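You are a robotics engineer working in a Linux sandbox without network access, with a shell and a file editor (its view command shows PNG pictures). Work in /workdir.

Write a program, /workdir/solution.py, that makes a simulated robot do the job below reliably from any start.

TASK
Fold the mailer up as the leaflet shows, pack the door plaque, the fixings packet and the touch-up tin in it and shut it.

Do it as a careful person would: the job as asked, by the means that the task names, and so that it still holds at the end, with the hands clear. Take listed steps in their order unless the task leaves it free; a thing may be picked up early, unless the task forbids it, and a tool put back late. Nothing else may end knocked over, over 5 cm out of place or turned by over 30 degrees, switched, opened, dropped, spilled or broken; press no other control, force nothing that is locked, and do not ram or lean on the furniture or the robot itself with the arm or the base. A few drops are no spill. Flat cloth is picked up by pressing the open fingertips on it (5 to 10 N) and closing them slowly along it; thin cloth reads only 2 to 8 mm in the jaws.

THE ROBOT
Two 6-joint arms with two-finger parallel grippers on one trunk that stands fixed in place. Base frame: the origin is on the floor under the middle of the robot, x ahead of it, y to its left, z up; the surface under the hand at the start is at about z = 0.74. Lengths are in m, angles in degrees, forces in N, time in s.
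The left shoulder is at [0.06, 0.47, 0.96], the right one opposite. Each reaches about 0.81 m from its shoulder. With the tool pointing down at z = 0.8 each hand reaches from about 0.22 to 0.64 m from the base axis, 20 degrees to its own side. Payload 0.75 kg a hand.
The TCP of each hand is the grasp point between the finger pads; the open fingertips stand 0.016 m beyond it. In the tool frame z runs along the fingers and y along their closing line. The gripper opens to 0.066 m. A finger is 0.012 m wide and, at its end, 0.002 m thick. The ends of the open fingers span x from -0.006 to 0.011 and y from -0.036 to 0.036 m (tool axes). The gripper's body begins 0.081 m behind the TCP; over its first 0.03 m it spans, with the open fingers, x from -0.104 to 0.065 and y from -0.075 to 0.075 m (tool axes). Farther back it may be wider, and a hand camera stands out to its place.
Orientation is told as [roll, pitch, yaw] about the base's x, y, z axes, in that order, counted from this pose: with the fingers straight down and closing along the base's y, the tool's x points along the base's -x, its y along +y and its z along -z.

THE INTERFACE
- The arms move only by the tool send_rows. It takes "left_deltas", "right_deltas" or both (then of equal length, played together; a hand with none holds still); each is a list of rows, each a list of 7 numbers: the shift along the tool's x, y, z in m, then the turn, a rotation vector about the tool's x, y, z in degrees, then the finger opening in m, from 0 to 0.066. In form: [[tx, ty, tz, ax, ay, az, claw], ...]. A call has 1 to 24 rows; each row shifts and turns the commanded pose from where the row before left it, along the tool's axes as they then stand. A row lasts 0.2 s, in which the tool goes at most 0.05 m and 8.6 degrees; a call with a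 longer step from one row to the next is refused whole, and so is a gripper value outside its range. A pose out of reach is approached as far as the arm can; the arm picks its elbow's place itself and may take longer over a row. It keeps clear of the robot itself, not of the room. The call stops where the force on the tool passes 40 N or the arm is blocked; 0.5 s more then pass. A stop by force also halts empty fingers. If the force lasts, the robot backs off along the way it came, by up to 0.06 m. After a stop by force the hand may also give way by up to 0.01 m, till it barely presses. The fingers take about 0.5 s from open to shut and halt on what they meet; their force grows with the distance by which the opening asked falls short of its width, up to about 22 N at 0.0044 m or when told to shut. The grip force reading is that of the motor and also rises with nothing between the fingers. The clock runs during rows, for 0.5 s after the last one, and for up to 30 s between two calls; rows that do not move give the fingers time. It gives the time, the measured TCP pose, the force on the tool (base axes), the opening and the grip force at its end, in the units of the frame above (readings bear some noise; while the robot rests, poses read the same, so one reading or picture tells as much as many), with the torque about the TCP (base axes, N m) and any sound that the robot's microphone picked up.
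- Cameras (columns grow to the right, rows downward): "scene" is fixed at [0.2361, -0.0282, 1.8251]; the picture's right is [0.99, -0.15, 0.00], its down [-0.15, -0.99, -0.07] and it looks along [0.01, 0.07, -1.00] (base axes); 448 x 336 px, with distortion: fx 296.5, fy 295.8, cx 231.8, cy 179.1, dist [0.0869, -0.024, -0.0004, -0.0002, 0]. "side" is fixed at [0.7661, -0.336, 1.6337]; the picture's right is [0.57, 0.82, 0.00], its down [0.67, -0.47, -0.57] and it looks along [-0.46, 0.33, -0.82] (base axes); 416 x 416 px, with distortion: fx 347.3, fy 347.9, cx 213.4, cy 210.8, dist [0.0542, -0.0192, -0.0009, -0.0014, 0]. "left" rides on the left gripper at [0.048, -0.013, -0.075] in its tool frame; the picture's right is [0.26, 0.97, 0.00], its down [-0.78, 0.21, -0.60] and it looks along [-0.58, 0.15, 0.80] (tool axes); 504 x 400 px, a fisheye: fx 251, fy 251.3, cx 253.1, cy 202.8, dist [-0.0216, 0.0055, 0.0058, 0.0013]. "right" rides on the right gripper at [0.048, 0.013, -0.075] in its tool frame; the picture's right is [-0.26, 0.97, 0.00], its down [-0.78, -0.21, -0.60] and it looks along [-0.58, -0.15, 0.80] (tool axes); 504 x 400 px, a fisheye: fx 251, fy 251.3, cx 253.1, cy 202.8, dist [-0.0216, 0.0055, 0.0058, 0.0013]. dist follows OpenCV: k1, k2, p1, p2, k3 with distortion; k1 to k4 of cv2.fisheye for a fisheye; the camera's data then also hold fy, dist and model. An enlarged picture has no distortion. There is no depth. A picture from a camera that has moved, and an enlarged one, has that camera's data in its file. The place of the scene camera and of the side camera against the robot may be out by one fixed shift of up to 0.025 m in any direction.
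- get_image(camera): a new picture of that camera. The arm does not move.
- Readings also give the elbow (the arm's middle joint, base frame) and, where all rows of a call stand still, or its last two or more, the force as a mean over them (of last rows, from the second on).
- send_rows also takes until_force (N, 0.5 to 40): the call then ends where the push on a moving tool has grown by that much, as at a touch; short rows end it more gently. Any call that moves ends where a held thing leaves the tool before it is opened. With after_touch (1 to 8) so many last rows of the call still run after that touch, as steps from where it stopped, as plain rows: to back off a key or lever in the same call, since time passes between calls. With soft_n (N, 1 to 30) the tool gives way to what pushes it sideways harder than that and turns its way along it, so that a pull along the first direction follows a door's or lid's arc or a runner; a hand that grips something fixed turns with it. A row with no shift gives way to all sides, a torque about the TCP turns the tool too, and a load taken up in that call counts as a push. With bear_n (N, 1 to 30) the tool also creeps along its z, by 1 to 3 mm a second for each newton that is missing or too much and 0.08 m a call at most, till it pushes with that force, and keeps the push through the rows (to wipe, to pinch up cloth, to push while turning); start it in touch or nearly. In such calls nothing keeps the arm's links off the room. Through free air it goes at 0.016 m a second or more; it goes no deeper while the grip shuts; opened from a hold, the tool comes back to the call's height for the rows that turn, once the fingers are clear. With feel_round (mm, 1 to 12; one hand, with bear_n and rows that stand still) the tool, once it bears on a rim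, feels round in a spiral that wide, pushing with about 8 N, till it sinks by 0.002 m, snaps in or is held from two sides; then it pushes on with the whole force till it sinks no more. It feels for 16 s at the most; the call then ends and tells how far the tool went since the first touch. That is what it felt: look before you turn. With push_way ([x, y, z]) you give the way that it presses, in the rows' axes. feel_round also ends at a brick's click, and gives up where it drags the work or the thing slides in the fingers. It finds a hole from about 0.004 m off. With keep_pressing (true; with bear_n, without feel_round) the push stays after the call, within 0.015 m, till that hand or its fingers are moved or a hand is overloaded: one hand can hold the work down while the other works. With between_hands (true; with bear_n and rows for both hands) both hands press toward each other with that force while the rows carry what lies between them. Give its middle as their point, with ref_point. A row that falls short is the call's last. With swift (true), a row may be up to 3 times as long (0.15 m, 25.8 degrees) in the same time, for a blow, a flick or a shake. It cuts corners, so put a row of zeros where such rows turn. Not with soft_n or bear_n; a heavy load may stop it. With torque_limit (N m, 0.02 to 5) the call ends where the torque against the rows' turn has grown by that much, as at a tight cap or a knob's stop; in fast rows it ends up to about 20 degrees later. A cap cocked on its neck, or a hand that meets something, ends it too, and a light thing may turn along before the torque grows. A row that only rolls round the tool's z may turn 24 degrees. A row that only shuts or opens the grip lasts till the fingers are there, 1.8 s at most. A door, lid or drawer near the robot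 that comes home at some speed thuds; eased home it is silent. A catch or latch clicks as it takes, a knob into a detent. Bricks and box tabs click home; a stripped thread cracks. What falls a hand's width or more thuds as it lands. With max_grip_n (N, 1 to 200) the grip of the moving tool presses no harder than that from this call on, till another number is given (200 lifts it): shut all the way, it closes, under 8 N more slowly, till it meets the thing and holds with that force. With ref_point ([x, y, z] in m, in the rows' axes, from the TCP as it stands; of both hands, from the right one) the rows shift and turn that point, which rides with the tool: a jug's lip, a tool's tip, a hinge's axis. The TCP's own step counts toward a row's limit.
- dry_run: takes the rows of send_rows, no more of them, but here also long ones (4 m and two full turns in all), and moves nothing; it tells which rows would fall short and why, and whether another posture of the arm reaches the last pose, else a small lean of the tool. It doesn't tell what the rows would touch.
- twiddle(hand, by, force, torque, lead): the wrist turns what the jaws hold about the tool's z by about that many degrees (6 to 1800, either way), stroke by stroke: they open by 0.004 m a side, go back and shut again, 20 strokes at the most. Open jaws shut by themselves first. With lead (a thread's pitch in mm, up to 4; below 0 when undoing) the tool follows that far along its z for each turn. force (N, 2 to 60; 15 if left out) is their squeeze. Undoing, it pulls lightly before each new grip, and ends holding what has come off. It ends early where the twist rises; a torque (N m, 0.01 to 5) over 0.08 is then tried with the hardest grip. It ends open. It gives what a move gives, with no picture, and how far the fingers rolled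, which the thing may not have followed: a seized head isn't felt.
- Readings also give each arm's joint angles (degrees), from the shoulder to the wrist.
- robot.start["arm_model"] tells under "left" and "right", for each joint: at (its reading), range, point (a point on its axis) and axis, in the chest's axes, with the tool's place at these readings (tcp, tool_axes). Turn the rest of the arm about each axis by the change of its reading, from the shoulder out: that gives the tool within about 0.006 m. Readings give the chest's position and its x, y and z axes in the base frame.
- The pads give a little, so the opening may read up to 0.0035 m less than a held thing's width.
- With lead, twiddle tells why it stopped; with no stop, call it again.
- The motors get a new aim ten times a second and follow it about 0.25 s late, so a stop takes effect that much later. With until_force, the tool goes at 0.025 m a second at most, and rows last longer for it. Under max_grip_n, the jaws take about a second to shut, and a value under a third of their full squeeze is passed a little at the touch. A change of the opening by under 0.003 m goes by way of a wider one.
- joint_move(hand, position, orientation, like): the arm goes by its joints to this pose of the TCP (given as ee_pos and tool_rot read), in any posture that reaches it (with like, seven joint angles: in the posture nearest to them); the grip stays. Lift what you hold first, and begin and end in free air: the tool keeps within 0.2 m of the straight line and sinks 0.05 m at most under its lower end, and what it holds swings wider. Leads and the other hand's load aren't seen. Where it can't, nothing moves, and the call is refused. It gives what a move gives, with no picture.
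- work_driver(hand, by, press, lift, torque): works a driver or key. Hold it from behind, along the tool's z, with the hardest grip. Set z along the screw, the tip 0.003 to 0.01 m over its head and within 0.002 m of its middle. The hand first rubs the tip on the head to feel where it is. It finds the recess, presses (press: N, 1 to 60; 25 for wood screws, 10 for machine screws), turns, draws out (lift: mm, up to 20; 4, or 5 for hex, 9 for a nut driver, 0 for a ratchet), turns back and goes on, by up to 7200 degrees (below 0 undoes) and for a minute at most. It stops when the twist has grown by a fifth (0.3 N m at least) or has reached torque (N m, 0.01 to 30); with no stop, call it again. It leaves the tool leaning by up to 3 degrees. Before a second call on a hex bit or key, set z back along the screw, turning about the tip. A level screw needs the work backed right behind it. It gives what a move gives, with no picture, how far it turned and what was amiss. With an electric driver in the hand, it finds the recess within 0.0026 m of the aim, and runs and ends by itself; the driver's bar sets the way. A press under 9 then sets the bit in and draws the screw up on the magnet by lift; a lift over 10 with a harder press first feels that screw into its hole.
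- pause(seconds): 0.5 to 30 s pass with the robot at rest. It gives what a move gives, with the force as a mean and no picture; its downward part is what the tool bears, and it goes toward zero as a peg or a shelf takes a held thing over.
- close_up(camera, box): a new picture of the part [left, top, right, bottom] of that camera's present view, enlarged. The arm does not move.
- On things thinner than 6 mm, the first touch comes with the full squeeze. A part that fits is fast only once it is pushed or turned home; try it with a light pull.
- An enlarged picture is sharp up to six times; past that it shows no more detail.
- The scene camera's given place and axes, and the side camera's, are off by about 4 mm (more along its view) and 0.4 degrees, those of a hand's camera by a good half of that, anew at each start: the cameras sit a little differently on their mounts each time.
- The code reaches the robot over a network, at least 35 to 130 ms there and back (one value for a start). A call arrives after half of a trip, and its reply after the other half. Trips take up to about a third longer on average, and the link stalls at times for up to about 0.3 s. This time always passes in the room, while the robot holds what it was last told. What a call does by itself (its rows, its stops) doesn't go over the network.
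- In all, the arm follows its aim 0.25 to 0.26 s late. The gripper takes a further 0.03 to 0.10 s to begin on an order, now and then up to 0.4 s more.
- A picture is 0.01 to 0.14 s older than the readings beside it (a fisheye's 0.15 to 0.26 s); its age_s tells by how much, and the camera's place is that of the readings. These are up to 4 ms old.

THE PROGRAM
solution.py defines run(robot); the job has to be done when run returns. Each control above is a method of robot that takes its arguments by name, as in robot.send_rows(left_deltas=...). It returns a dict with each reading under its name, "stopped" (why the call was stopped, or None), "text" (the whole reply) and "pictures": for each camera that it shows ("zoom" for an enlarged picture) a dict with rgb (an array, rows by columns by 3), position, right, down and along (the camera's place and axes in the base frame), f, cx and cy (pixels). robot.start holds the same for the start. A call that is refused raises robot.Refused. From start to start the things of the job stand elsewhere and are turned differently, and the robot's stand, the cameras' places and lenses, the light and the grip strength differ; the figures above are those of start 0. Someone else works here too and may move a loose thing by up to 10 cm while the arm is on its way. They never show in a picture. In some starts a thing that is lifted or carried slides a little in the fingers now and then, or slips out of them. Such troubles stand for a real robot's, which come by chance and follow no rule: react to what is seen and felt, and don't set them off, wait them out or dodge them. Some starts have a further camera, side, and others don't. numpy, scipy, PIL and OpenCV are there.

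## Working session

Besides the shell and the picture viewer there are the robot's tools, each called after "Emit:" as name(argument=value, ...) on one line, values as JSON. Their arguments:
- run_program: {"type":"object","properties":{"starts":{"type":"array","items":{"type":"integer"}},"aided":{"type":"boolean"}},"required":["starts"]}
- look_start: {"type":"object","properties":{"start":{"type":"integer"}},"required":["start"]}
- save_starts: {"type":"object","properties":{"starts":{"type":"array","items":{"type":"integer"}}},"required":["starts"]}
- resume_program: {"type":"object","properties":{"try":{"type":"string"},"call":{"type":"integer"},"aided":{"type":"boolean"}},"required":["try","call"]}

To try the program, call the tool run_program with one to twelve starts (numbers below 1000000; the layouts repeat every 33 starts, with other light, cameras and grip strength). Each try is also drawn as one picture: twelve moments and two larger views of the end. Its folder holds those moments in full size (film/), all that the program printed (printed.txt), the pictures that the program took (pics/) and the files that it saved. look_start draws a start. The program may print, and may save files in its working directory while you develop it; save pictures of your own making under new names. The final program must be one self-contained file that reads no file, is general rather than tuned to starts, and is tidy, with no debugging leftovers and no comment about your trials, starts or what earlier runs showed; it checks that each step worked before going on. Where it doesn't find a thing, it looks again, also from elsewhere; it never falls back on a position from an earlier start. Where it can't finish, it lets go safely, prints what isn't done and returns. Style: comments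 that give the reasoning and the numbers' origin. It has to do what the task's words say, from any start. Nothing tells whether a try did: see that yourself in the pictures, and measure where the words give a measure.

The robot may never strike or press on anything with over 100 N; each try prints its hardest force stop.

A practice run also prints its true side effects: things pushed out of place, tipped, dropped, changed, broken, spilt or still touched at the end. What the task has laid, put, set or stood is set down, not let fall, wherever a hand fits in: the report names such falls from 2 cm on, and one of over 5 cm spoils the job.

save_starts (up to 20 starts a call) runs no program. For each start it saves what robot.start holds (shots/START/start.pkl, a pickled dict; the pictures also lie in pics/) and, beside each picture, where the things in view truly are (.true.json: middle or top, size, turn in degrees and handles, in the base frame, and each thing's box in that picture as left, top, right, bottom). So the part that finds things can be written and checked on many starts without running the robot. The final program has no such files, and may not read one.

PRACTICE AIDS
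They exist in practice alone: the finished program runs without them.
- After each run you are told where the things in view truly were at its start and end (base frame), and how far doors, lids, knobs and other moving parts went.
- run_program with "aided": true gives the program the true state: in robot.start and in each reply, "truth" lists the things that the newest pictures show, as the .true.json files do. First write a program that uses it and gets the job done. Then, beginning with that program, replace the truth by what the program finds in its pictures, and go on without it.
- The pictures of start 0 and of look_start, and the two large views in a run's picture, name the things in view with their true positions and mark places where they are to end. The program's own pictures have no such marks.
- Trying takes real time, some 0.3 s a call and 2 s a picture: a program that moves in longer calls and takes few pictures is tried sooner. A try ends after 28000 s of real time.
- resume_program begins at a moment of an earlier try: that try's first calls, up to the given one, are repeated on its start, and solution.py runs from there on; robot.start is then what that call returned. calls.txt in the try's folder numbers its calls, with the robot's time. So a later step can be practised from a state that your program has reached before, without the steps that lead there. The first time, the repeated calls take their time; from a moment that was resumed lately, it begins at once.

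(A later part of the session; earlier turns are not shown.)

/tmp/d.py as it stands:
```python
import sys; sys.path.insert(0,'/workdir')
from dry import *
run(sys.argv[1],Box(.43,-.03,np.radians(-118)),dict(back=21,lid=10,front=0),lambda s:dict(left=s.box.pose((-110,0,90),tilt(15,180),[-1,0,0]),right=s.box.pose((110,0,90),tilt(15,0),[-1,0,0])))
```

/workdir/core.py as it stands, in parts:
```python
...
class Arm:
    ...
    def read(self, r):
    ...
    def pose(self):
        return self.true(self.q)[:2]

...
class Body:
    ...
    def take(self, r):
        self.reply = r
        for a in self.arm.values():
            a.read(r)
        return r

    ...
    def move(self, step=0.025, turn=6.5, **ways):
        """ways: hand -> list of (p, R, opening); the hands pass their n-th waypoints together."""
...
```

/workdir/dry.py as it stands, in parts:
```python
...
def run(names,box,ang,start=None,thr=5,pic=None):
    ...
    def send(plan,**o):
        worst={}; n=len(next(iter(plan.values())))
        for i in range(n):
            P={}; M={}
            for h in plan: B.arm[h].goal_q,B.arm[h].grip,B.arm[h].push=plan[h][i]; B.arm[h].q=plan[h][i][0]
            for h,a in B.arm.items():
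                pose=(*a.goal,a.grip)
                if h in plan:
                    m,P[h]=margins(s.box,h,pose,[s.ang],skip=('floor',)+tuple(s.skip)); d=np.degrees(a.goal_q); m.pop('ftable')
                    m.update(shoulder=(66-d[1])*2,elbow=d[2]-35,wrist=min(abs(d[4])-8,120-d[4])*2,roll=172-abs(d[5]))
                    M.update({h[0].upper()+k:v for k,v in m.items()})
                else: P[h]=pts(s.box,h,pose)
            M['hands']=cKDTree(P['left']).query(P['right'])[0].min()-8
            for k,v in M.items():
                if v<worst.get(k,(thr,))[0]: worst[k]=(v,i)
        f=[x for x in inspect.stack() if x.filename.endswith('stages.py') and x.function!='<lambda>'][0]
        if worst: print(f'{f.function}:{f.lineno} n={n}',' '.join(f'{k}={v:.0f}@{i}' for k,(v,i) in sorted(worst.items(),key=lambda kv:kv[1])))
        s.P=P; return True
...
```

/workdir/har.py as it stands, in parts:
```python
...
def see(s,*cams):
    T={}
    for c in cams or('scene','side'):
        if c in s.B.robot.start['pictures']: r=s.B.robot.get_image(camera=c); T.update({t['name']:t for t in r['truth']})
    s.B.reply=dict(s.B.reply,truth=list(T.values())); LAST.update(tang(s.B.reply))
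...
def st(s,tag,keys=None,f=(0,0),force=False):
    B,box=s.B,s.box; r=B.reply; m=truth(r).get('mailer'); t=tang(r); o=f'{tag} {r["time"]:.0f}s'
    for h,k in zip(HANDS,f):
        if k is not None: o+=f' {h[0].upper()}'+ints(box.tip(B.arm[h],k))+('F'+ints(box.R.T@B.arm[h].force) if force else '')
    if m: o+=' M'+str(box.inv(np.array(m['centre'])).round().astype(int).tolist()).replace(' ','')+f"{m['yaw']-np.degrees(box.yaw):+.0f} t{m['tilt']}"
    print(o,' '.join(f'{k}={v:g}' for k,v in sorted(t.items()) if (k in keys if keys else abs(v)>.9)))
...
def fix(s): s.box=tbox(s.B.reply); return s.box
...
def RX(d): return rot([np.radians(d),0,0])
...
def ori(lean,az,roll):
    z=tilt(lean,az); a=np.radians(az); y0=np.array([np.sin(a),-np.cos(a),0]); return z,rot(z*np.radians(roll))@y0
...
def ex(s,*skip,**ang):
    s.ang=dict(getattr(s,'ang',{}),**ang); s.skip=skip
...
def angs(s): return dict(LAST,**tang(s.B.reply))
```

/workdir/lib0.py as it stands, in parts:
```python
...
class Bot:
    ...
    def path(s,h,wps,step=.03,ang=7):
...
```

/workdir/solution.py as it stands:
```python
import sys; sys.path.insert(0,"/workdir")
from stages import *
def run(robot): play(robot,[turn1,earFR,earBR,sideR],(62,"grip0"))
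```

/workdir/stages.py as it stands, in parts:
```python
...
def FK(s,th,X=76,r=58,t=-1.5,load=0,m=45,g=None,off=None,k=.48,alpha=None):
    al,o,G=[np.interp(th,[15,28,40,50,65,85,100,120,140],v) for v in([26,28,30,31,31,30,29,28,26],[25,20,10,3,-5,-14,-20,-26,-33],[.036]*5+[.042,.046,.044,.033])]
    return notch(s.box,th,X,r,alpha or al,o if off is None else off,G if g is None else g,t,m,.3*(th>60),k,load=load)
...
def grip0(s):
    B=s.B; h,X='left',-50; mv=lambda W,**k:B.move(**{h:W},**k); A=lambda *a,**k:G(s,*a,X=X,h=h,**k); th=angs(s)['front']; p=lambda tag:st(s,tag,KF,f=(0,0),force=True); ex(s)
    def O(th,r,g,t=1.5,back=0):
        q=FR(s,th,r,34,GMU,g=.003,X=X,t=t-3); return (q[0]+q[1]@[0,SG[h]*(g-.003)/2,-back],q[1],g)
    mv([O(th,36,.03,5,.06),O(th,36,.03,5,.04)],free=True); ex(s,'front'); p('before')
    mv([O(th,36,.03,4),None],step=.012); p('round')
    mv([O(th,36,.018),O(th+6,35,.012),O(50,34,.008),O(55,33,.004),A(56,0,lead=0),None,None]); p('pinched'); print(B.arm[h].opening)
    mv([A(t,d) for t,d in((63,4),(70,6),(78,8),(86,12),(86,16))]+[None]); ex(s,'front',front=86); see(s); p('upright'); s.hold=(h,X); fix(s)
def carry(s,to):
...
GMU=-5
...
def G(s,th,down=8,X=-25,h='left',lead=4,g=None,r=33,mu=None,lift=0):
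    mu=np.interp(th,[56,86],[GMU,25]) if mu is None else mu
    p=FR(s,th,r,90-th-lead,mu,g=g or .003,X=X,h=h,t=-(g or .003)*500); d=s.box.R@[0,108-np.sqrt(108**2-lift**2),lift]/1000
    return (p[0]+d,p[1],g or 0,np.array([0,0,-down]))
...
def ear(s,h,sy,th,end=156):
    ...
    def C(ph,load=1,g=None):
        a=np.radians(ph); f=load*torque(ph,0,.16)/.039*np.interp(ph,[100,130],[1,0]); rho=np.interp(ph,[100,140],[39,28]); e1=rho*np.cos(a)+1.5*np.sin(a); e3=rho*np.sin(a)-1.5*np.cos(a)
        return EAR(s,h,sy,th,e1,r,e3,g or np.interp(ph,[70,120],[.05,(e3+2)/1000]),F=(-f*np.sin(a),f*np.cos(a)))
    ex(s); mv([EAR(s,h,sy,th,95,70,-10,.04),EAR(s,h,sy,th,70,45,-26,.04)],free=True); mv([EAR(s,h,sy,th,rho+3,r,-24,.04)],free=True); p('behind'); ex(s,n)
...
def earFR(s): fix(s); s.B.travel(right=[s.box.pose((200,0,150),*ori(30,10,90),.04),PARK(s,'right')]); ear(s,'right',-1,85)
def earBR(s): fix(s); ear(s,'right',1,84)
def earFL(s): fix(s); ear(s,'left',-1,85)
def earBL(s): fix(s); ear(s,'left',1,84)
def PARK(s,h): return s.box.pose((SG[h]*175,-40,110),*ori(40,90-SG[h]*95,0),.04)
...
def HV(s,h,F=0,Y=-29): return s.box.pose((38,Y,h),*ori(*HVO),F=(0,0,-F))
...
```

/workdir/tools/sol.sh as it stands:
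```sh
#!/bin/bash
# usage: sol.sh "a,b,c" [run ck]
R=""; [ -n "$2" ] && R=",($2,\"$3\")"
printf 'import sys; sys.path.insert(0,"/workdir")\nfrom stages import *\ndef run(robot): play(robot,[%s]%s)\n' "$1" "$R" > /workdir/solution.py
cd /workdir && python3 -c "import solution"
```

Emit:
resume_program(try="062_start27", call=72, aided=true)

```text
start 27: the program ran to its end; ended at 195 s after 41 calls; force stops 1, the hardest at 40 N; side effects: mailer front is still touched; picture: runs/063_start27/film.png
truly, at the start (base frame, m): mailer middle [0.324, -0.002, 0.741], turned -87.0 degrees; door plaque middle [0.3, 0.336, 0.748], turned 127.0 degrees; mailer inside top [0.328, -0.002, 0.743], turned -87.0 degrees; fixings packet middle [0.381, -0.291, 0.748], turned 132.0 degrees; touch-up tin middle [0.486, -0.314, 0.748], turned -162.0 degrees; mailer left back ear middle [0.403, 0.116, 0.741], turned to 0.0 degrees (shut 90.0, open 0.0); mailer left lid wing middle [0.49, 0.112, 0.741], turned to 0.0 degrees (shut 90.0, open 0.0); mailer left outer wall middle [0.317, 0.124, 0.741], turned to -0.0 degrees (shut 90.0, open 0.0); mailer left wall top middle [0.316, 0.16, 0.741], turned to 0.0 degrees (shut 90.0, open 0.0); mailer back wall middle [0.41, 0.002, 0.741], turned to -0.0 degrees (shut 90.0, open 0.0); mailer left inner wall middle [0.314, 0.195, 0.741], turned to 0.0 degrees (shut 90.0, open 0.0); mailer lid middle [0.495, 0.006, 0.741], turned to -0.0 degrees (shut 90.0, open 0.0); mailer left front ear middle [0.233, 0.107, 0.741], turned to -0.0 degrees (shut 90.0, open 0.0); mailer tuck flap middle [0.576, 0.011, 0.741], turned to -0.0 degrees (shut 90.0, open 0.0); mailer front wall middle [0.238, -0.006, 0.741], turned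 to 0.0 degrees (shut 90.0, open 0.0); mailer right back ear middle [0.414, -0.111, 0.741], turned to 0.0 degrees (shut 90.0, open 0.0)
truly, at the end (base frame, m): mailer middle [0.421, -0.023, 0.742], turned -92.0 degrees; door plaque middle [0.3, 0.336, 0.748], turned 127.0 degrees; mailer inside top [0.425, -0.023, 0.743], turned -92.0 degrees; fixings packet middle [0.382, -0.281, 0.748], turned 128.0 degrees; touch-up tin middle [0.497, -0.265, 0.748], turned -162.0 degrees; mailer right front ear middle [0.386, -0.119, 0.773], turned to 70.3 degrees (shut 90.0, open 0.0); mailer right outer wall middle [0.417, -0.148, 0.742], turned to 0.4 degrees (shut 90.0, open 0.0); mailer front wall middle [0.367, -0.021, 0.774], turned to 89.9 degrees (shut 90.0, open 0.0); mailer left front ear middle [0.371, 0.093, 0.773], turned to 0.7 degrees (shut 90.0, open 0.0); mailer right wall top middle [0.416, -0.184, 0.743], turned to 14.9 degrees (shut 90.0, open 0.0); mailer right back ear middle [0.464, -0.126, 0.778], turned to 60.0 degrees (shut 90.0, open 0.0); mailer right inner wall middle [0.414, -0.217, 0.755], turned to 6.0 degrees (shut 90.0, open 0.0); mailer left outer wall middle [0.425, 0.103, 0.742], turned to 0.3 degrees (shut 90.0, open 0.0); mailer back wall middle [0.487, -0.025, 0.772], turned to 67.8 degrees (shut 90.0, open 0.0); mailer left back ear middle [0.494, 0.089, 0.769], turned to -7.8 degrees (shut 90.0, open 0.0); mailer right lid wing middle [0.526, -0.132, 0.845], turned to 0.9 degrees (shut 90.0, open 0.0)
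truly, parts that move: mailer left back ear turns from 90 (shut) to 0 (open) degrees: 0 at the start, -8.8 to 0 on the way, -7.8 at the end; mailer left lid wing turns from 90 (shut) to 0 (open) degrees: 0 at the start, 0 to 0 on the way, 0 at the end; mailer left outer wall turns from 90 (shut) to 0 (open) degrees: -0 at the start, -0 to 0.7 on the way, 0.3 at the end; mailer left wall top turns from 90 (shut) to 0 (open) degrees: 0 at the start, 0 to 0.3 on the way, 0.3 at the end; mailer back wall turns from 90 (shut) to 0 (open) degrees: -0 at the start, -0 to 78.8 on the way, 67.8 at the end; mailer left inner wall turns from 90 (shut) to 0 (open) degrees: 0 at the start, -0.1 to 0 on the way, -0.1 at the end; mailer lid turns from 90 (shut) to 0 (open) degrees: -0 at the start, -12.6 to -0 on the way, -12.6 at the end; mailer left front ear turns from 90 (shut) to 0 (open) degrees: -0 at the start, -0 to 0.7 on the way, 0.7 at the end
carried 136s L[-49,-55,34] R[178,8,109] M[1,-1,2]-2 t0 back=72.3 earBR=-8.8 front=86.9 wingR=1
== turn1 call 75
behind 147s L[-48,-56,34] R[132,-81,26] M[-1,0,2]+0 t0 earFR=0.1 front=86.9
60 148s L[-48,-56,34] R[111,-25,31] M[-1,0,2]+0 t0 earFR=60.4 front=87.1
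120 150s L[-48,-56,34] R[75,-27,31] M[-1,0,2]+0 t0 earFR=121.8 front=87.2
shut 152s L[-49,-55,34] R[66,-42,29] M[-3,2,2]+2 t0 earFR=161.2 front=87.3
0.0148
held 155s L[-49,-56,34] R[66,-42,29] M[-3,2,2]+2 t0 earFR=161.2 front=87.3
rest 157s L[-49,-56,34] R[170,-45,76] M[-3,2,2]+2 t0 earFR=91 front=87.3
== earFR call 86
behind 161s L[-48,-56,34] R[133,81,26] M[0,0,2]+0 t0 back=71.8 earBR=-9.4 wingR=1
60 163s L[-48,-56,34] R[111,20,34] M[-1,0,2]+0 t0 back=78.8 earBR=65.9 wingR=1
120 165s L[-49,-55,34] R[82,40,36] M[-3,2,1]+2 t0 back=62.6 earBR=100.1 wingR=1
shut 166s L[-50,-55,34] R[79,61,34] M[-5,3,1]+3 t0 back=59.5 earBR=107 wingR=1
0.0154
held 169s L[-50,-55,34] R[78,61,34] M[-5,3,1]+3 t0 back=59.5 earBR=107.1 wingR=1
rest 172s L[-50,-55,34] R[170,42,78] M[-6,3,2]+3 t0 back=67.6 earBR=60.2 wingR=1
== earBR call 95
lifted 177s L[-46,-60,81] R[241,-24,12] M[-16,10,36]+7 t16 back=68 earFR=90.7 front=64.9 innerR=2 outerR=10.9 topR=2.9
under 178s L[-46,-59,83] R[220,-22,11] M[-16,10,36]+7 t16 back=68 earFR=90.7 front=64.6 innerR=2 outerR=10.9 topR=2.9
lowered 181s L[-55,-52,34] R[217,-21,12] M[-12,6,1]+5 t0 back=68 earFR=90.7 front=90 innerR=3.9 outerR=0.8 topR=3.9
70 182s L[-54,-52,34] R[155,-30,85] M[-11,6,2]+5 t0 back=68 earBR=60 earFR=90.7 front=90.6 innerR=6 outerR=0 topR=14.9
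130 184s L[-54,-52,34] R[90,-29,96] M[-11,6,2]+5 t0 back=68 earBR=60 earFR=90.7 front=90.8 innerR=6 outerR=0 topR=14.9
180 186s L[-54,-51,34] R[57,-22,65] M[-11,6,2]+5 t0 back=68 earBR=60 earFR=90.7 front=90.9 innerR=6 outerR=0 topR=14.9
225 187s L[-54,-51,34] R[65,-20,32] M[-11,6,2]+5 t0 back=68 earBR=60 earFR=90.7 front=90.7 innerR=6 outerR=0 topR=14.9
258 189s L[-53,-53,33] R[83,-16,19] M[-10,6,2]+4 t0 back=68 earBR=60 earFR=77.4 front=88 innerR=6 outerR=0 topR=14.9
270 192s L[-50,-55,33] R[86,-22,18] M[-4,2,2]+2 t0 back=67.8 earBR=60 earFR=86 front=87.6 innerR=6 outerR=0.3 topR=14.9
0.002
   >> 195.1 ['stopped in row 13 (right hand): the force on the tool passed its limit at 40 N (the readings are from after the stop); the commanded pose is now the measured one']
free 195s L[-48,-57,34] R[96,-23,7] M[1,-4,2]-1 t0 back=67.8 earBR=60 earFR=70.1 front=89.8 innerR=6 outerR=0.4 topR=14.9
== sideR call 113
```

```bash
cd /workdir; python3 - <<'E'
s=open('stages.py').read()
s=s.replace("mu=np.interp(th,[56,86],[GMU,25]) if mu is None else mu","mu=25 if mu is None else mu")
s=s.replace("A(56,0,lead=0),None,None]); p('pinched')","A(56,0,lead=0,mu=GMU),None,None]); p('pinched')")
s=s.replace("mv([A(t,d) for t,d in((63,4),(70,6),(78,8),(86,12),(86,16))]+[None]); ex(s,'front',front=86)","mv([A(t,d,mu=m) for t,d,m in((63,4,0),(70,6,5),(78,8,12),(86,12,20),(86,16,25))]+[None]); ex(s,'front',front=86)")
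s=s.replace("g or np.interp(ph,[70,120],[.05,(e3+2)/1000])","g or np.interp(ph,[100,135],[.056,(e3+2)/1000])")
s=s.replace("ear(s,'right',1,84)","ear(s,'right',1,77)").replace("ear(s,'left',1,84)","ear(s,'left',1,77)")
open('stages.py','w').write(s)
E
python3 /tmp/d.py lift1,back4,grip0,turn1,earFR,earBR,sideR 2>&1| tail -11; tools/sol.sh earBR,sideR 63 earFR
```

```text
carry:65 n=20 LearFL=0@9
ear:108 n=6 Rfront=0@1
0.0662
ear:110 n=10 Rfront=0@0
ear:106 n=2 Rtable=2@1
ear:107 n=6 RwingR=1@4
ear:108 n=6 RwingR=0@1 Rback=0@1
0.0662
ear:110 n=10 Rback=0@0 RwingR=0@0
side1:153 n=13 RearFR=0@3
0.0662
```

Emit:
resume_program(try="063_start27", call=86, aided=true)

```text
start 27: the program ran to its end; ended at 195 s after 27 calls; force stops 1, the hardest at 40 N; side effects: mailer front is still touched; mailer right side is still touched; mailer right inner is still touched; picture: runs/064_start27/film.png
truly, at the start (base frame, m): mailer middle [0.324, -0.002, 0.741], turned -87.0 degrees; door plaque middle [0.3, 0.336, 0.748], turned 127.0 degrees; mailer inside top [0.328, -0.002, 0.743], turned -87.0 degrees; fixings packet middle [0.381, -0.291, 0.748], turned 132.0 degrees; touch-up tin middle [0.486, -0.314, 0.748], turned -162.0 degrees; mailer left back ear middle [0.403, 0.116, 0.741], turned to 0.0 degrees (shut 90.0, open 0.0); mailer left lid wing middle [0.49, 0.112, 0.741], turned to 0.0 degrees (shut 90.0, open 0.0); mailer left outer wall middle [0.317, 0.124, 0.741], turned to -0.0 degrees (shut 90.0, open 0.0); mailer left wall top middle [0.316, 0.16, 0.741], turned to 0.0 degrees (shut 90.0, open 0.0); mailer back wall middle [0.41, 0.002, 0.741], turned to -0.0 degrees (shut 90.0, open 0.0); mailer left inner wall middle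 [0.314, 0.195, 0.741], turned to 0.0 degrees (shut 90.0, open 0.0); mailer lid middle [0.495, 0.006, 0.741], turned to -0.0 degrees (shut 90.0, open 0.0); mailer left front ear middle [0.233, 0.107, 0.741], turned to -0.0 degrees (shut 90.0, open 0.0); mailer tuck flap middle [0.576, 0.011, 0.741], turned to -0.0 degrees (shut 90.0, open 0.0); mailer front wall middle [0.238, -0.006, 0.741], turned to 0.0 degrees (shut 90.0, open 0.0); mailer right back ear middle [0.414, -0.111, 0.741], turned to 0.0 degrees (shut 90.0, open 0.0)
truly, at the end (base frame, m): mailer middle [0.42, -0.024, 0.741], turned -94.0 degrees; door plaque middle [0.3, 0.336, 0.748], turned 127.0 degrees; mailer inside top [0.424, -0.024, 0.743], turned -94.0 degrees; fixings packet middle [0.382, -0.285, 0.748], turned 128.0 degrees; touch-up tin middle [0.49, -0.265, 0.748], turned -164.0 degrees; mailer right inner wall middle [0.416, -0.104, 0.78], turned to 114.7 degrees (shut 90.0, open 0.0); mailer right outer wall middle [0.415, -0.117, 0.774], turned to 89.7 degrees (shut 90.0, open 0.0); mailer right wall top middle [0.415, -0.115, 0.809], turned to 49.5 degrees (shut 90.0, open 0.0); mailer front wall middle [0.367, -0.021, 0.774], turned to 91.4 degrees (shut 90.0, open 0.0); mailer left front ear middle [0.375, 0.093, 0.773], turned to 0.7 degrees (shut 90.0, open 0.0); mailer right back ear middle [0.459, -0.117, 0.779], turned to 89.3 degrees (shut 90.0, open 0.0); mailer left outer wall middle [0.428, 0.102, 0.742], turned to 0.4 degrees (shut 90.0, open 0.0); mailer back wall middle [0.487, -0.028, 0.772], turned to 67.5 degrees (shut 90.0, open 0.0); mailer left wall top middle [0.43, 0.137, 0.742], turned to 0.3 degrees (shut 90.0, open 0.0); mailer left back ear middle [0.495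, 0.085, 0.769], turned to -5.6 degrees (shut 90.0, open 0.0); mailer right lid wing middle [0.523, -0.137, 0.844], turned to 0.9 degrees (shut 90.0, open 0.0)
truly, parts that move: mailer left back ear turns from 90 (shut) to 0 (open) degrees: 0 at the start, -8.8 to 0 on the way, -5.6 at the end; mailer left lid wing turns from 90 (shut) to 0 (open) degrees: 0 at the start, 0 to 0 on the way, 0 at the end; mailer left outer wall turns from 90 (shut) to 0 (open) degrees: -0 at the start, -0 to 0.7 on the way, 0.4 at the end; mailer left wall top turns from 90 (shut) to 0 (open) degrees: 0 at the start, 0 to 0.3 on the way, 0.3 at the end; mailer back wall turns from 90 (shut) to 0 (open) degrees: -0 at the start, -0 to 76.5 on the way, 67.5 at the end; mailer left inner wall turns from 90 (shut) to 0 (open) degrees: 0 at the start, -0.1 to 0 on the way, -0.1 at the end; mailer lid turns from 90 (shut) to 0 (open) degrees: -0 at the start, -13.4 to -0 on the way, -13.4 at the end; mailer left front ear turns from 90 (shut) to 0 (open) degrees: -0 at the start, -0 to 0.7 on the way, 0.7 at the end
behind 161s L[-48,-56,34] R[132,83,23] M[-1,0,2]+0 t0 back=72.1 earBR=-8.8 wingR=1
60 163s L[-48,-56,34] R[111,25,37] M[-1,0,2]+0 t0 back=76.5 earBR=63.3 wingR=1
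120 164s L[-48,-56,34] R[74,33,37] M[-1,0,2]+0 t0 back=68.2 earBR=117.7 lid=-12.6 wingR=1
shut 167s L[-48,-56,34] R[67,49,29] M[-1,0,2]+0 t0 back=73.9 earBR=154.7 lid=-13.4 wingR=1.1
0.0154
held 169s L[-48,-56,34] R[67,49,29] M[-1,0,2]+0 t0 back=73.9 earBR=154.9 lid=-13.4 wingR=1.1
rest 172s L[-48,-56,34] R[170,51,80] M[-1,0,2]+0 t0 back=70.8 earBR=87.9 wingR=0.9
== earBR call 95
lifted 176s L[-47,-57,79] R[239,-22,16] M[1,3,25]-0 t25 back=69.6 earFR=90.4 front=45 innerR=-0.1 outerR=0.2 topR=0.8
under 178s L[-48,-58,79] R[221,-19,14] M[0,3,25]-0 t25 back=69.4 earBR=87.9 earFR=90.4 front=45.1 innerR=-0.1 outerR=0.3 topR=0.8
lowered 181s L[-51,-55,34] R[214,-23,14] M[-4,0,1]+1 t0 back=68.6 earBR=87.9 earFR=90.4 front=91 innerR=6 outerR=7.2 topR=6.4
70 182s L[-51,-54,34] R[155,-26,85] M[-4,0,2]+1 t0 back=68.6 earBR=87.9 earFR=90.4 front=91.2 innerR=9.8 outerR=38.9 topR=23.6
130 184s L[-51,-54,34] R[87,-24,101] M[-4,0,2]+1 t0 back=68.6 earBR=87.9 earFR=90.4 front=91.4 innerR=6.3 outerR=83.2 topR=18.7
180 185s L[-51,-54,34] R[57,-20,70] M[-4,0,1]+1 t0 back=68.5 earBR=98.1 earFR=90.4 front=91.4 innerR=27.4 outerR=90.3 topR=65.8
225 186s L[-51,-54,34] R[59,-20,39] M[-4,0,1]+1 t0 back=68.1 earBR=89 earFR=90.4 front=91.4 innerR=93.1 outerR=88.6 topR=53.8
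258 189s L[-51,-54,34] R[68,-20,32] M[-4,0,1]+1 t0 back=68 earBR=89.2 earFR=90.4 front=91.2 innerR=110.7 outerR=89.4 topR=49.8
270 192s L[-50,-54,34] R[80,-19,28] M[-4,0,2]+1 t0 back=67.4 earBR=90 earFR=89.9 front=91.2 innerR=124.2 outerR=90.4 topR=53.5
0.009
   >> 194.6 ['stopped in row 11 (right hand): the force on the tool passed its limit at 40 N (the readings are from after the stop); the commanded pose is now the measured one']
free 195s L[-50,-54,35] R[72,-20,31] M[-3,-1,1]-0 t0 back=67.5 earBR=89.3 earFR=90.2 front=91.4 innerR=114.8 outerR=89.7 topR=49.4
== sideR call 113
```

```bash
cd /workdir; sed -n 44,52p cache/stages_old1.py; for r in 053 054 055 056; do echo == $r; grep -E "^(alone|1[2-9][0-9]|rest|pressed|flat)" runs/${r}_start27/printed.txt; done; ls runs/064_start27/pics | tail -5
```

```text
    ex(s,'back','earBR','wingR',back=162,lid=-15)
    B.move(right=[D(t) for t in range(142,165,4)]+[None]*2); p(162); shot(s,(40,0,30),70)
    B.take(B.robot.pause(seconds=2)); p('held')
    B.move(right=[D(t,m=162) for t in range(156,131,-6)]+[A(t,m=162,load=1) for t in np.linspace(125,86,7)]); p(86); ex(s,back=86); see(s); fix(s)
def FR(s,th,r,l,mu=15,g=.066,N=0,up=0,z=None,t=-1.5,X=-25,h='left'):
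    Q=rot([np.radians(l),0,0])@rot([0,SG[h]*np.radians(mu),0]); p=arc((X,-54),(0,-1),th,r,t)
    if z is not None: p[2]=z
    a=np.radians(th); return s.box.pose(p,Q@[0,0,-1],Q@[0,-SG[h],0],g,SG[h],np.array([0,N*np.cos(a)+up*np.sin(a),up*np.cos(a)-N*np.sin(a)]))
KF=('front','back','lid','earFL','earFR','outerL')
== 053
138 84s R[75,15,44] M[0,-1,1]-0 t0 back=133.3 earBR=0 front=0.1 lid=-28.4 wingR=-1.4
alone 88s R[77,5,35] M[-10,-31,2]-10 t0 back=104.3 earBR=-3.1 wingR=2.7
162 90s R[79,-2,18] M[-16,-39,2]-12 t0 back=101.4 earBR=-1.5 wingR=3.6
120 139s L[-10,-62,6] R[138,-65,49] M[-1,0,1]+0 t0 earFR=0.4 front=0.4
rest 144s L[-10,-61,6] R[137,-81,49] M[-1,0,1]+0 t0 earFR=0.4 front=0.4
120 151s L[-9,-61,7] R[75,26,33] M[-54,-32,1]-14 t0 back=58.5 earBR=1.4 lid=-4 wingR=0.7
rest 158s L[-9,-61,7] R[167,40,76] M[-55,-35,1]-16 t0 back=58.5 earBR=1.4 lid=-4.1 wingR=0.7
== 054
128 83s R[76,20,49] M[-1,-1,1]-0 t0 back=126 earBR=1 front=0.1 lid=-14.1 wingR=-12.3
128 95s L[39,-93,6]F[-6,-1,24] R[76,15,46]F[-9,17,-4] M[0,-5,2]-2 t0 back=126.5 earBR=0.9 front=0 lid=-12.7 wingR=-12.3
148 96s L[39,-93,6]F[-3,-1,24] R[75,11,37]F[-1,10,18] M[0,-5,1]-2 t0 back=136.8 earBR=-1.7 front=-0 lid=-27.2 wingR=-12.3
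163 98s L[39,-93,6]F[1,1,25] R[74,11,33]F[2,6,26] M[0,-5,1]-2 t0 back=140.2 earBR=-7.2 front=-0 lid=-32 wingR=-12.3
rest 101s L[39,-93,6]F[2,2,24] R[76,61,60]F[6,-13,5] M[0,-5,2]-2 t0 back=77.5 earBR=-1.1 front=0 lid=-11.2 wingR=-11
== 055
== 056
122 90s R[78,21,48] M[0,0,1]+0 t0 back=125.5 earBR=1 front=0.2 lid=1 wingR=-1
rest 93s R[151,103,80] M[0,0,1]+0 t0 back=59.5 earBR=0.9 front=0.2 lid=8.6 wingR=-1
125 106s L[29,-93,3]F[-3,-1,24] R[71,26,34]F[-6,15,0] M[0,0,1]+0 t0 back=134.9 earBR=-0.4 front=-0 lid=-1.7 tuck=-0.2 wingR=-1
145 107s L[29,-93,3]F[-2,-1,23] R[66,22,31]F[15,9,25] M[-1,0,1]+0 t0 back=140.8 earBR=-6.1 front=-0 lid=-10.8 tuck=-0.3 wingR=-1
163 108s L[28,-93,4]F[-1,-1,1] R[66,24,30]F[2,1,4] M[0,-1,1]+0 t0 back=139.1 earBR=-9.8 front=-0 lid=-8.2 tuck=-1 wingR=-1
rest 110s L[28,-93,5]F[1,-1,1] R[57,25,28]F[6,-2,4] M[-4,-4,1]+2 t0 back=140 earBR=-10.9 front=-0 lid=-10.3 tuck=-1.1 wingR=-1
146_scene.png
147_side.json
147_side.png
148_zoom.json
148_zoom.png
```

```bash
cd /workdir; python3 - <<'E'
s=open('stages.py').read()
s+='''
def back5(s):
    B=s.B; p=lambda tag:st(s,tag,K,f=(0,1)); A=lambda *a,**k:FK(s,*a,**k); ex(s,'back','earBR','wingR',back=70,lid=0,front=38)
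    B.move(right=[A(64,g=.02,off=-2,load=1),A(66,load=1),A(70,load=1)]); p(70); ex(s,*s.skip,back=122,lid=-10)
    B.move(right=[A(t,load=1) for t in np.linspace(75,122,9)]); p(122); ex(s,*s.skip,back=140,lid=-30)
    B.move(right=[A(t,load=1.15) for t in(127,132,137,141,144,146)]+[None]*2); p(146)
    B.take(B.robot.pause(seconds=20)); see(s); p('held'); ex(s,*s.skip,back=76,lid=0)
    B.move(right=[A(t,m=140,load=1) for t in np.linspace(135,86,9)]+[A(84,t=-16,g=.04)])
    B.move(left=[HV(s,7),HV(s,60),s.box.pose((-30,-130,100),*ori(36,275,90))]); see(s); p('rest'); fix(s)
def lidup(s):
    B=s.B; p=lambda tag:st(s,tag,K,f=(0,1)); a=angs(s); w0,l0=a['back'],a['lid']; ex(s,'back','earBR','wingR','lid')
    def D(w,l,g,off=-2,X=72,c=20):
        q=FK(s,w+l,X,c,t=-max(g,.003)*500,g=max(g,.003),off=off,alpha=30); return (q[0]+s.box.R@RX(w)@[0,.065,0],q[1],g)
    B.move(right=[D(w0,l0,.036,-5),D(w0+2,l0+2,.02),D(w0+3,l0+3,.008),D(w0+4,l0+4,0),None,None]); p('pinched'); print(B.arm['right'].opening)
    B.move(right=[D(w,l,0) for w,l in zip(np.linspace(w0+4,94,6),np.linspace(l0+4,32,6))]+[None]*10); p('bent')
    B.move(right=[D(w,l,0) for w,l in((90,26),(86,21),(84,18))]+[D(82,17,.036),None,None,D(82,17,.036,X=170,c=50)]); see(s); p('rest'); fix(s)
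'''
open('stages.py','w').write(s)
E
cat > /tmp/d3.py <<'E'
import sys; sys.path.insert(0,'/workdir')
from dry import *
run(sys.argv[1],Box(.43,-.03,np.radians(-118)),dict(back=80,lid=-14,front=39),lambda s:dict(left=s.box.pose((-30,-130,100),*ori(36,275,90)),right=stages.FK(s,84,t=-16,g=.04)))
E
python3 /tmp/d3.py lidup; tools/sol.sh back5,lidup 61 lift1
```

```text
0.0662Traceback (most recent call last):
  File "/tmp/d3.py", line 3, in <module>
    run(sys.argv[1],Box(.43,-.03,np.radians(-118)),dict(back=80,lid=-14,front=39),lambda s:dict(left=s.box.pose((-30,-130,100),*ori(36,275,90)),right=stages.FK(s,84,t=-16,g=.04)))
    ~~~^^^^^^^^^^^^^^^^^^^^^^^^^^^^^^^^^^^^^^^^^^^^^^^^^^^^^^^^^^^^^^^^^^^^^^^^^^^^^^^^^^^^^^^^^^^^^^^^^^^^^^^^^^^^^^^^^^^^^^^^^^^^^^^^^^^^^^^^^^^^^^^^^^^^^^^^^^^^^^^^^^^^^^^^^^^^
  File "/workdir/dry.py", line 32, in run
    for n in names.split(','): getattr(stages,n)(s)
                               ~~~~~~~~~~~~~~~~~^^^
  File "/workdir/stages.py", line 211, in lidup
    B.move(right=[D(w,l,0) for w,l in zip(np.linspace(w0+4,94,6),np.linspace(l0+4,32,6))]+[None]*10); p('bent')
    ~~~~~~^^^^^^^^^^^^^^^^^^^^^^^^^^^^^^^^^^^^^^^^^^^^^^^^^^^^^^^^^^^^^^^^^^^^^^^^^^^^^^^^^^^^^^^^^^
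  File "/workdir/core.py", line 230, in move
    raise Trouble(f"the {h} hand cannot reach {np.round(p + dp * k / n, 3)} {q if q is None else np.degrees(q).round()}")
core.Trouble: the right hand cannot reach [ 0.42 -0.12  0.83] [ 43.  30. 127. 178.  42. -38.]
```

Emit:
resume_program(try="061_start27", call=58, aided=true)

```text
start 27: the program crashed; ended at 144 s after 11 calls; force stops 0; side effects: mailer lid is still touched; mailer right dust is still touched; picture: runs/065_start27/film.png
truly, at the start (base frame, m): mailer middle [0.324, -0.002, 0.741], turned -87.0 degrees; door plaque middle [0.3, 0.336, 0.748], turned 127.0 degrees; mailer inside top [0.328, -0.002, 0.743], turned -87.0 degrees; fixings packet middle [0.381, -0.291, 0.748], turned 132.0 degrees; touch-up tin middle [0.486, -0.314, 0.748], turned -162.0 degrees; mailer left back ear middle [0.403, 0.116, 0.741], turned to 0.0 degrees (shut 90.0, open 0.0); mailer left lid wing middle [0.49, 0.112, 0.741], turned to 0.0 degrees (shut 90.0, open 0.0); mailer left outer wall middle [0.317, 0.124, 0.741], turned to -0.0 degrees (shut 90.0, open 0.0); mailer left wall top middle [0.316, 0.16, 0.741], turned to 0.0 degrees (shut 90.0, open 0.0); mailer back wall middle [0.41, 0.002, 0.741], turned to -0.0 degrees (shut 90.0, open 0.0); mailer left inner wall middle [0.314, 0.195, 0.741], turned to 0.0 degrees (shut 90.0, open 0.0); mailer lid middle [0.495, 0.006, 0.741], turned to -0.0 degrees (shut 90.0, open 0.0); mailer left front ear middle [0.233, 0.107, 0.741], turned to -0.0 degrees (shut 90.0, open 0.0); mailer tuck flap middle [0.576, 0.011, 0.741], turned to -0.0 degrees (shut 90.0, open 0.0); mailer front wall middle [0.238, -0.006, 0.741], turned to 0.0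 degrees (shut 90.0, open 0.0); mailer right back ear middle [0.414, -0.111, 0.741], turned to 0.0 degrees (shut 90.0, open 0.0)
truly, at the end (base frame, m): mailer middle [0.426, -0.029, 0.741], turned -117.0 degrees; door plaque middle [0.3, 0.336, 0.748], turned 127.0 degrees; mailer inside top [0.43, -0.031, 0.743], turned -117.0 degrees; fixings packet middle [0.39, -0.296, 0.748], turned 129.0 degrees; touch-up tin middle [0.497, -0.265, 0.748], turned -162.0 degrees; mailer right lid wing middle [0.441, -0.156, 0.857], turned to -0.4 degrees (shut 90.0, open 0.0); mailer right back ear middle [0.432, -0.158, 0.772], turned to -19.2 degrees (shut 90.0, open 0.0); mailer lid middle [0.489, -0.061, 0.857], turned to -14.4 degrees (shut 90.0, open 0.0); mailer back wall middle [0.475, -0.054, 0.774], turned to 88.3 degrees (shut 90.0, open 0.0); mailer front wall middle [0.356, 0.007, 0.762], turned to 38.9 degrees (shut 90.0, open 0.0); mailer right outer wall middle [0.37, -0.142, 0.742], turned to 0.1 degrees (shut 90.0, open 0.0); mailer right wall top middle [0.353, -0.174, 0.742], turned to 0.9 degrees (shut 90.0, open 0.0); mailer tuck flap middle [0.509, -0.071, 0.935], turned to -0.0 degrees (shut 90.0, open 0.0); mailer left front ear middle [0.408, 0.108, 0.761], turned to 0.7 degrees (shut 90.0, open 0.0); mailer right inner wall middle [0.337, -0.205, 0.742], turned to -0.1 degrees (shut 90.0, open 0.0); mailer right front ear middle [0.305, -0.095, 0.761], turned to 0.1 degrees (shut 90.0, open 0.0)
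truly, parts that move: mailer left back ear turns from 90 (shut) to 0 (open) degrees: 0 at the start, 0 to 0.1 on the way, 0.1 at the end; mailer left lid wing turns from 90 (shut) to 0 (open) degrees: 0 at the start, 0 to 0 on the way, 0 at the end; mailer left outer wall turns from 90 (shut) to 0 (open) degrees: -0 at the start, -0 to 1.3 on the way, 1 at the end; mailer left wall top turns from 90 (shut) to 0 (open) degrees: 0 at the start, 0 to 0.3 on the way, 0.3 at the end; mailer back wall turns from 90 (shut) to 0 (open) degrees: -0 at the start, -0 to 149.5 on the way, 88.3 at the end; mailer left inner wall turns from 90 (shut) to 0 (open) degrees: 0 at the start, -0.1 to 0 on the way, -0.1 at the end; mailer lid turns from 90 (shut) to 0 (open) degrees: -0 at the start, -39.7 to 10.6 on the way, -14.4 at the end; mailer left front ear turns from 90 (shut) to 0 (open) degrees: -0 at the start, -0 to 0.7 on the way, 0.7 at the end
70 109s L[36,-29,4] R[76,68,52] M[0,0,1]-0 t0 back=74.3 earBR=1.3 front=38.9 lid=10.6 wingR=1.3
122 112s L[36,-29,4] R[79,23,47] M[0,0,1]-0 t0 back=124.9 earBR=0.9 front=38.9 lid=2.2 wingR=-1.3
146 114s L[36,-29,4] R[80,9,34] M[0,0,1]-0 t0 back=144.6 earBR=-20.5 front=38.9 lid=-31.9 wingR=7.4
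held 135s L[36,-30,4] R[80,6,30] M[0,-1,1]-0 t0 back=149.5 earBR=-38.3 front=38.9 lid=-39.7 wingR=4.4
rest 142s L[-28,-130,102] R[77,74,54] M[0,-1,1]-0 t0 back=85.6 earBR=-19.2 front=38.9 lid=-18.9 wingR=0.9
== back5 call 68
pinched 144s L[-27,-131,102] R[73,60,87] M[1,-2,1]+0 t0 back=88.3 earBR=-19.2 front=38.9 lid=-14.4 wingR=-0.4
0.0022
Traceback (most recent call last):
  File "solution.py", line 3, in run
    def run(robot): play(robot,[back5,lidup],(61,"lift1"))
                    ~~~~^^^^^^^^^^^^^^^^^^^^^^^^^^^^^^^^^^
  File "/workdir/har.py", line 24, in play
    f(s); save(s,f.__name__)
    ~^^^
  File "/workdir/stages.py", line 211, in lidup
    B.move(right=[D(w,l,0) for w,l in zip(np.linspace(w0+4,94,6),np.linspace(l0+4,32,6))]+[None]*10); p('bent')
    ~~~~~~^^^^^^^^^^^^^^^^^^^^^^^^^^^^^^^^^^^^^^^^^^^^^^^^^^^^^^^^^^^^^^^^^^^^^^^^^^^^^^^^^^^^^^^^^^
  File "/workdir/core.py", line 230, in move
    raise Trouble(f"the {h} hand cannot reach {np.round(p + dp * k / n, 3)} {q if q is None else np.degrees(q).round()}")
core.Trouble: the right hand cannot reach [ 0.42 -0.12  0.83] [ 44.  30. 127. 176.  43. -39.]
```

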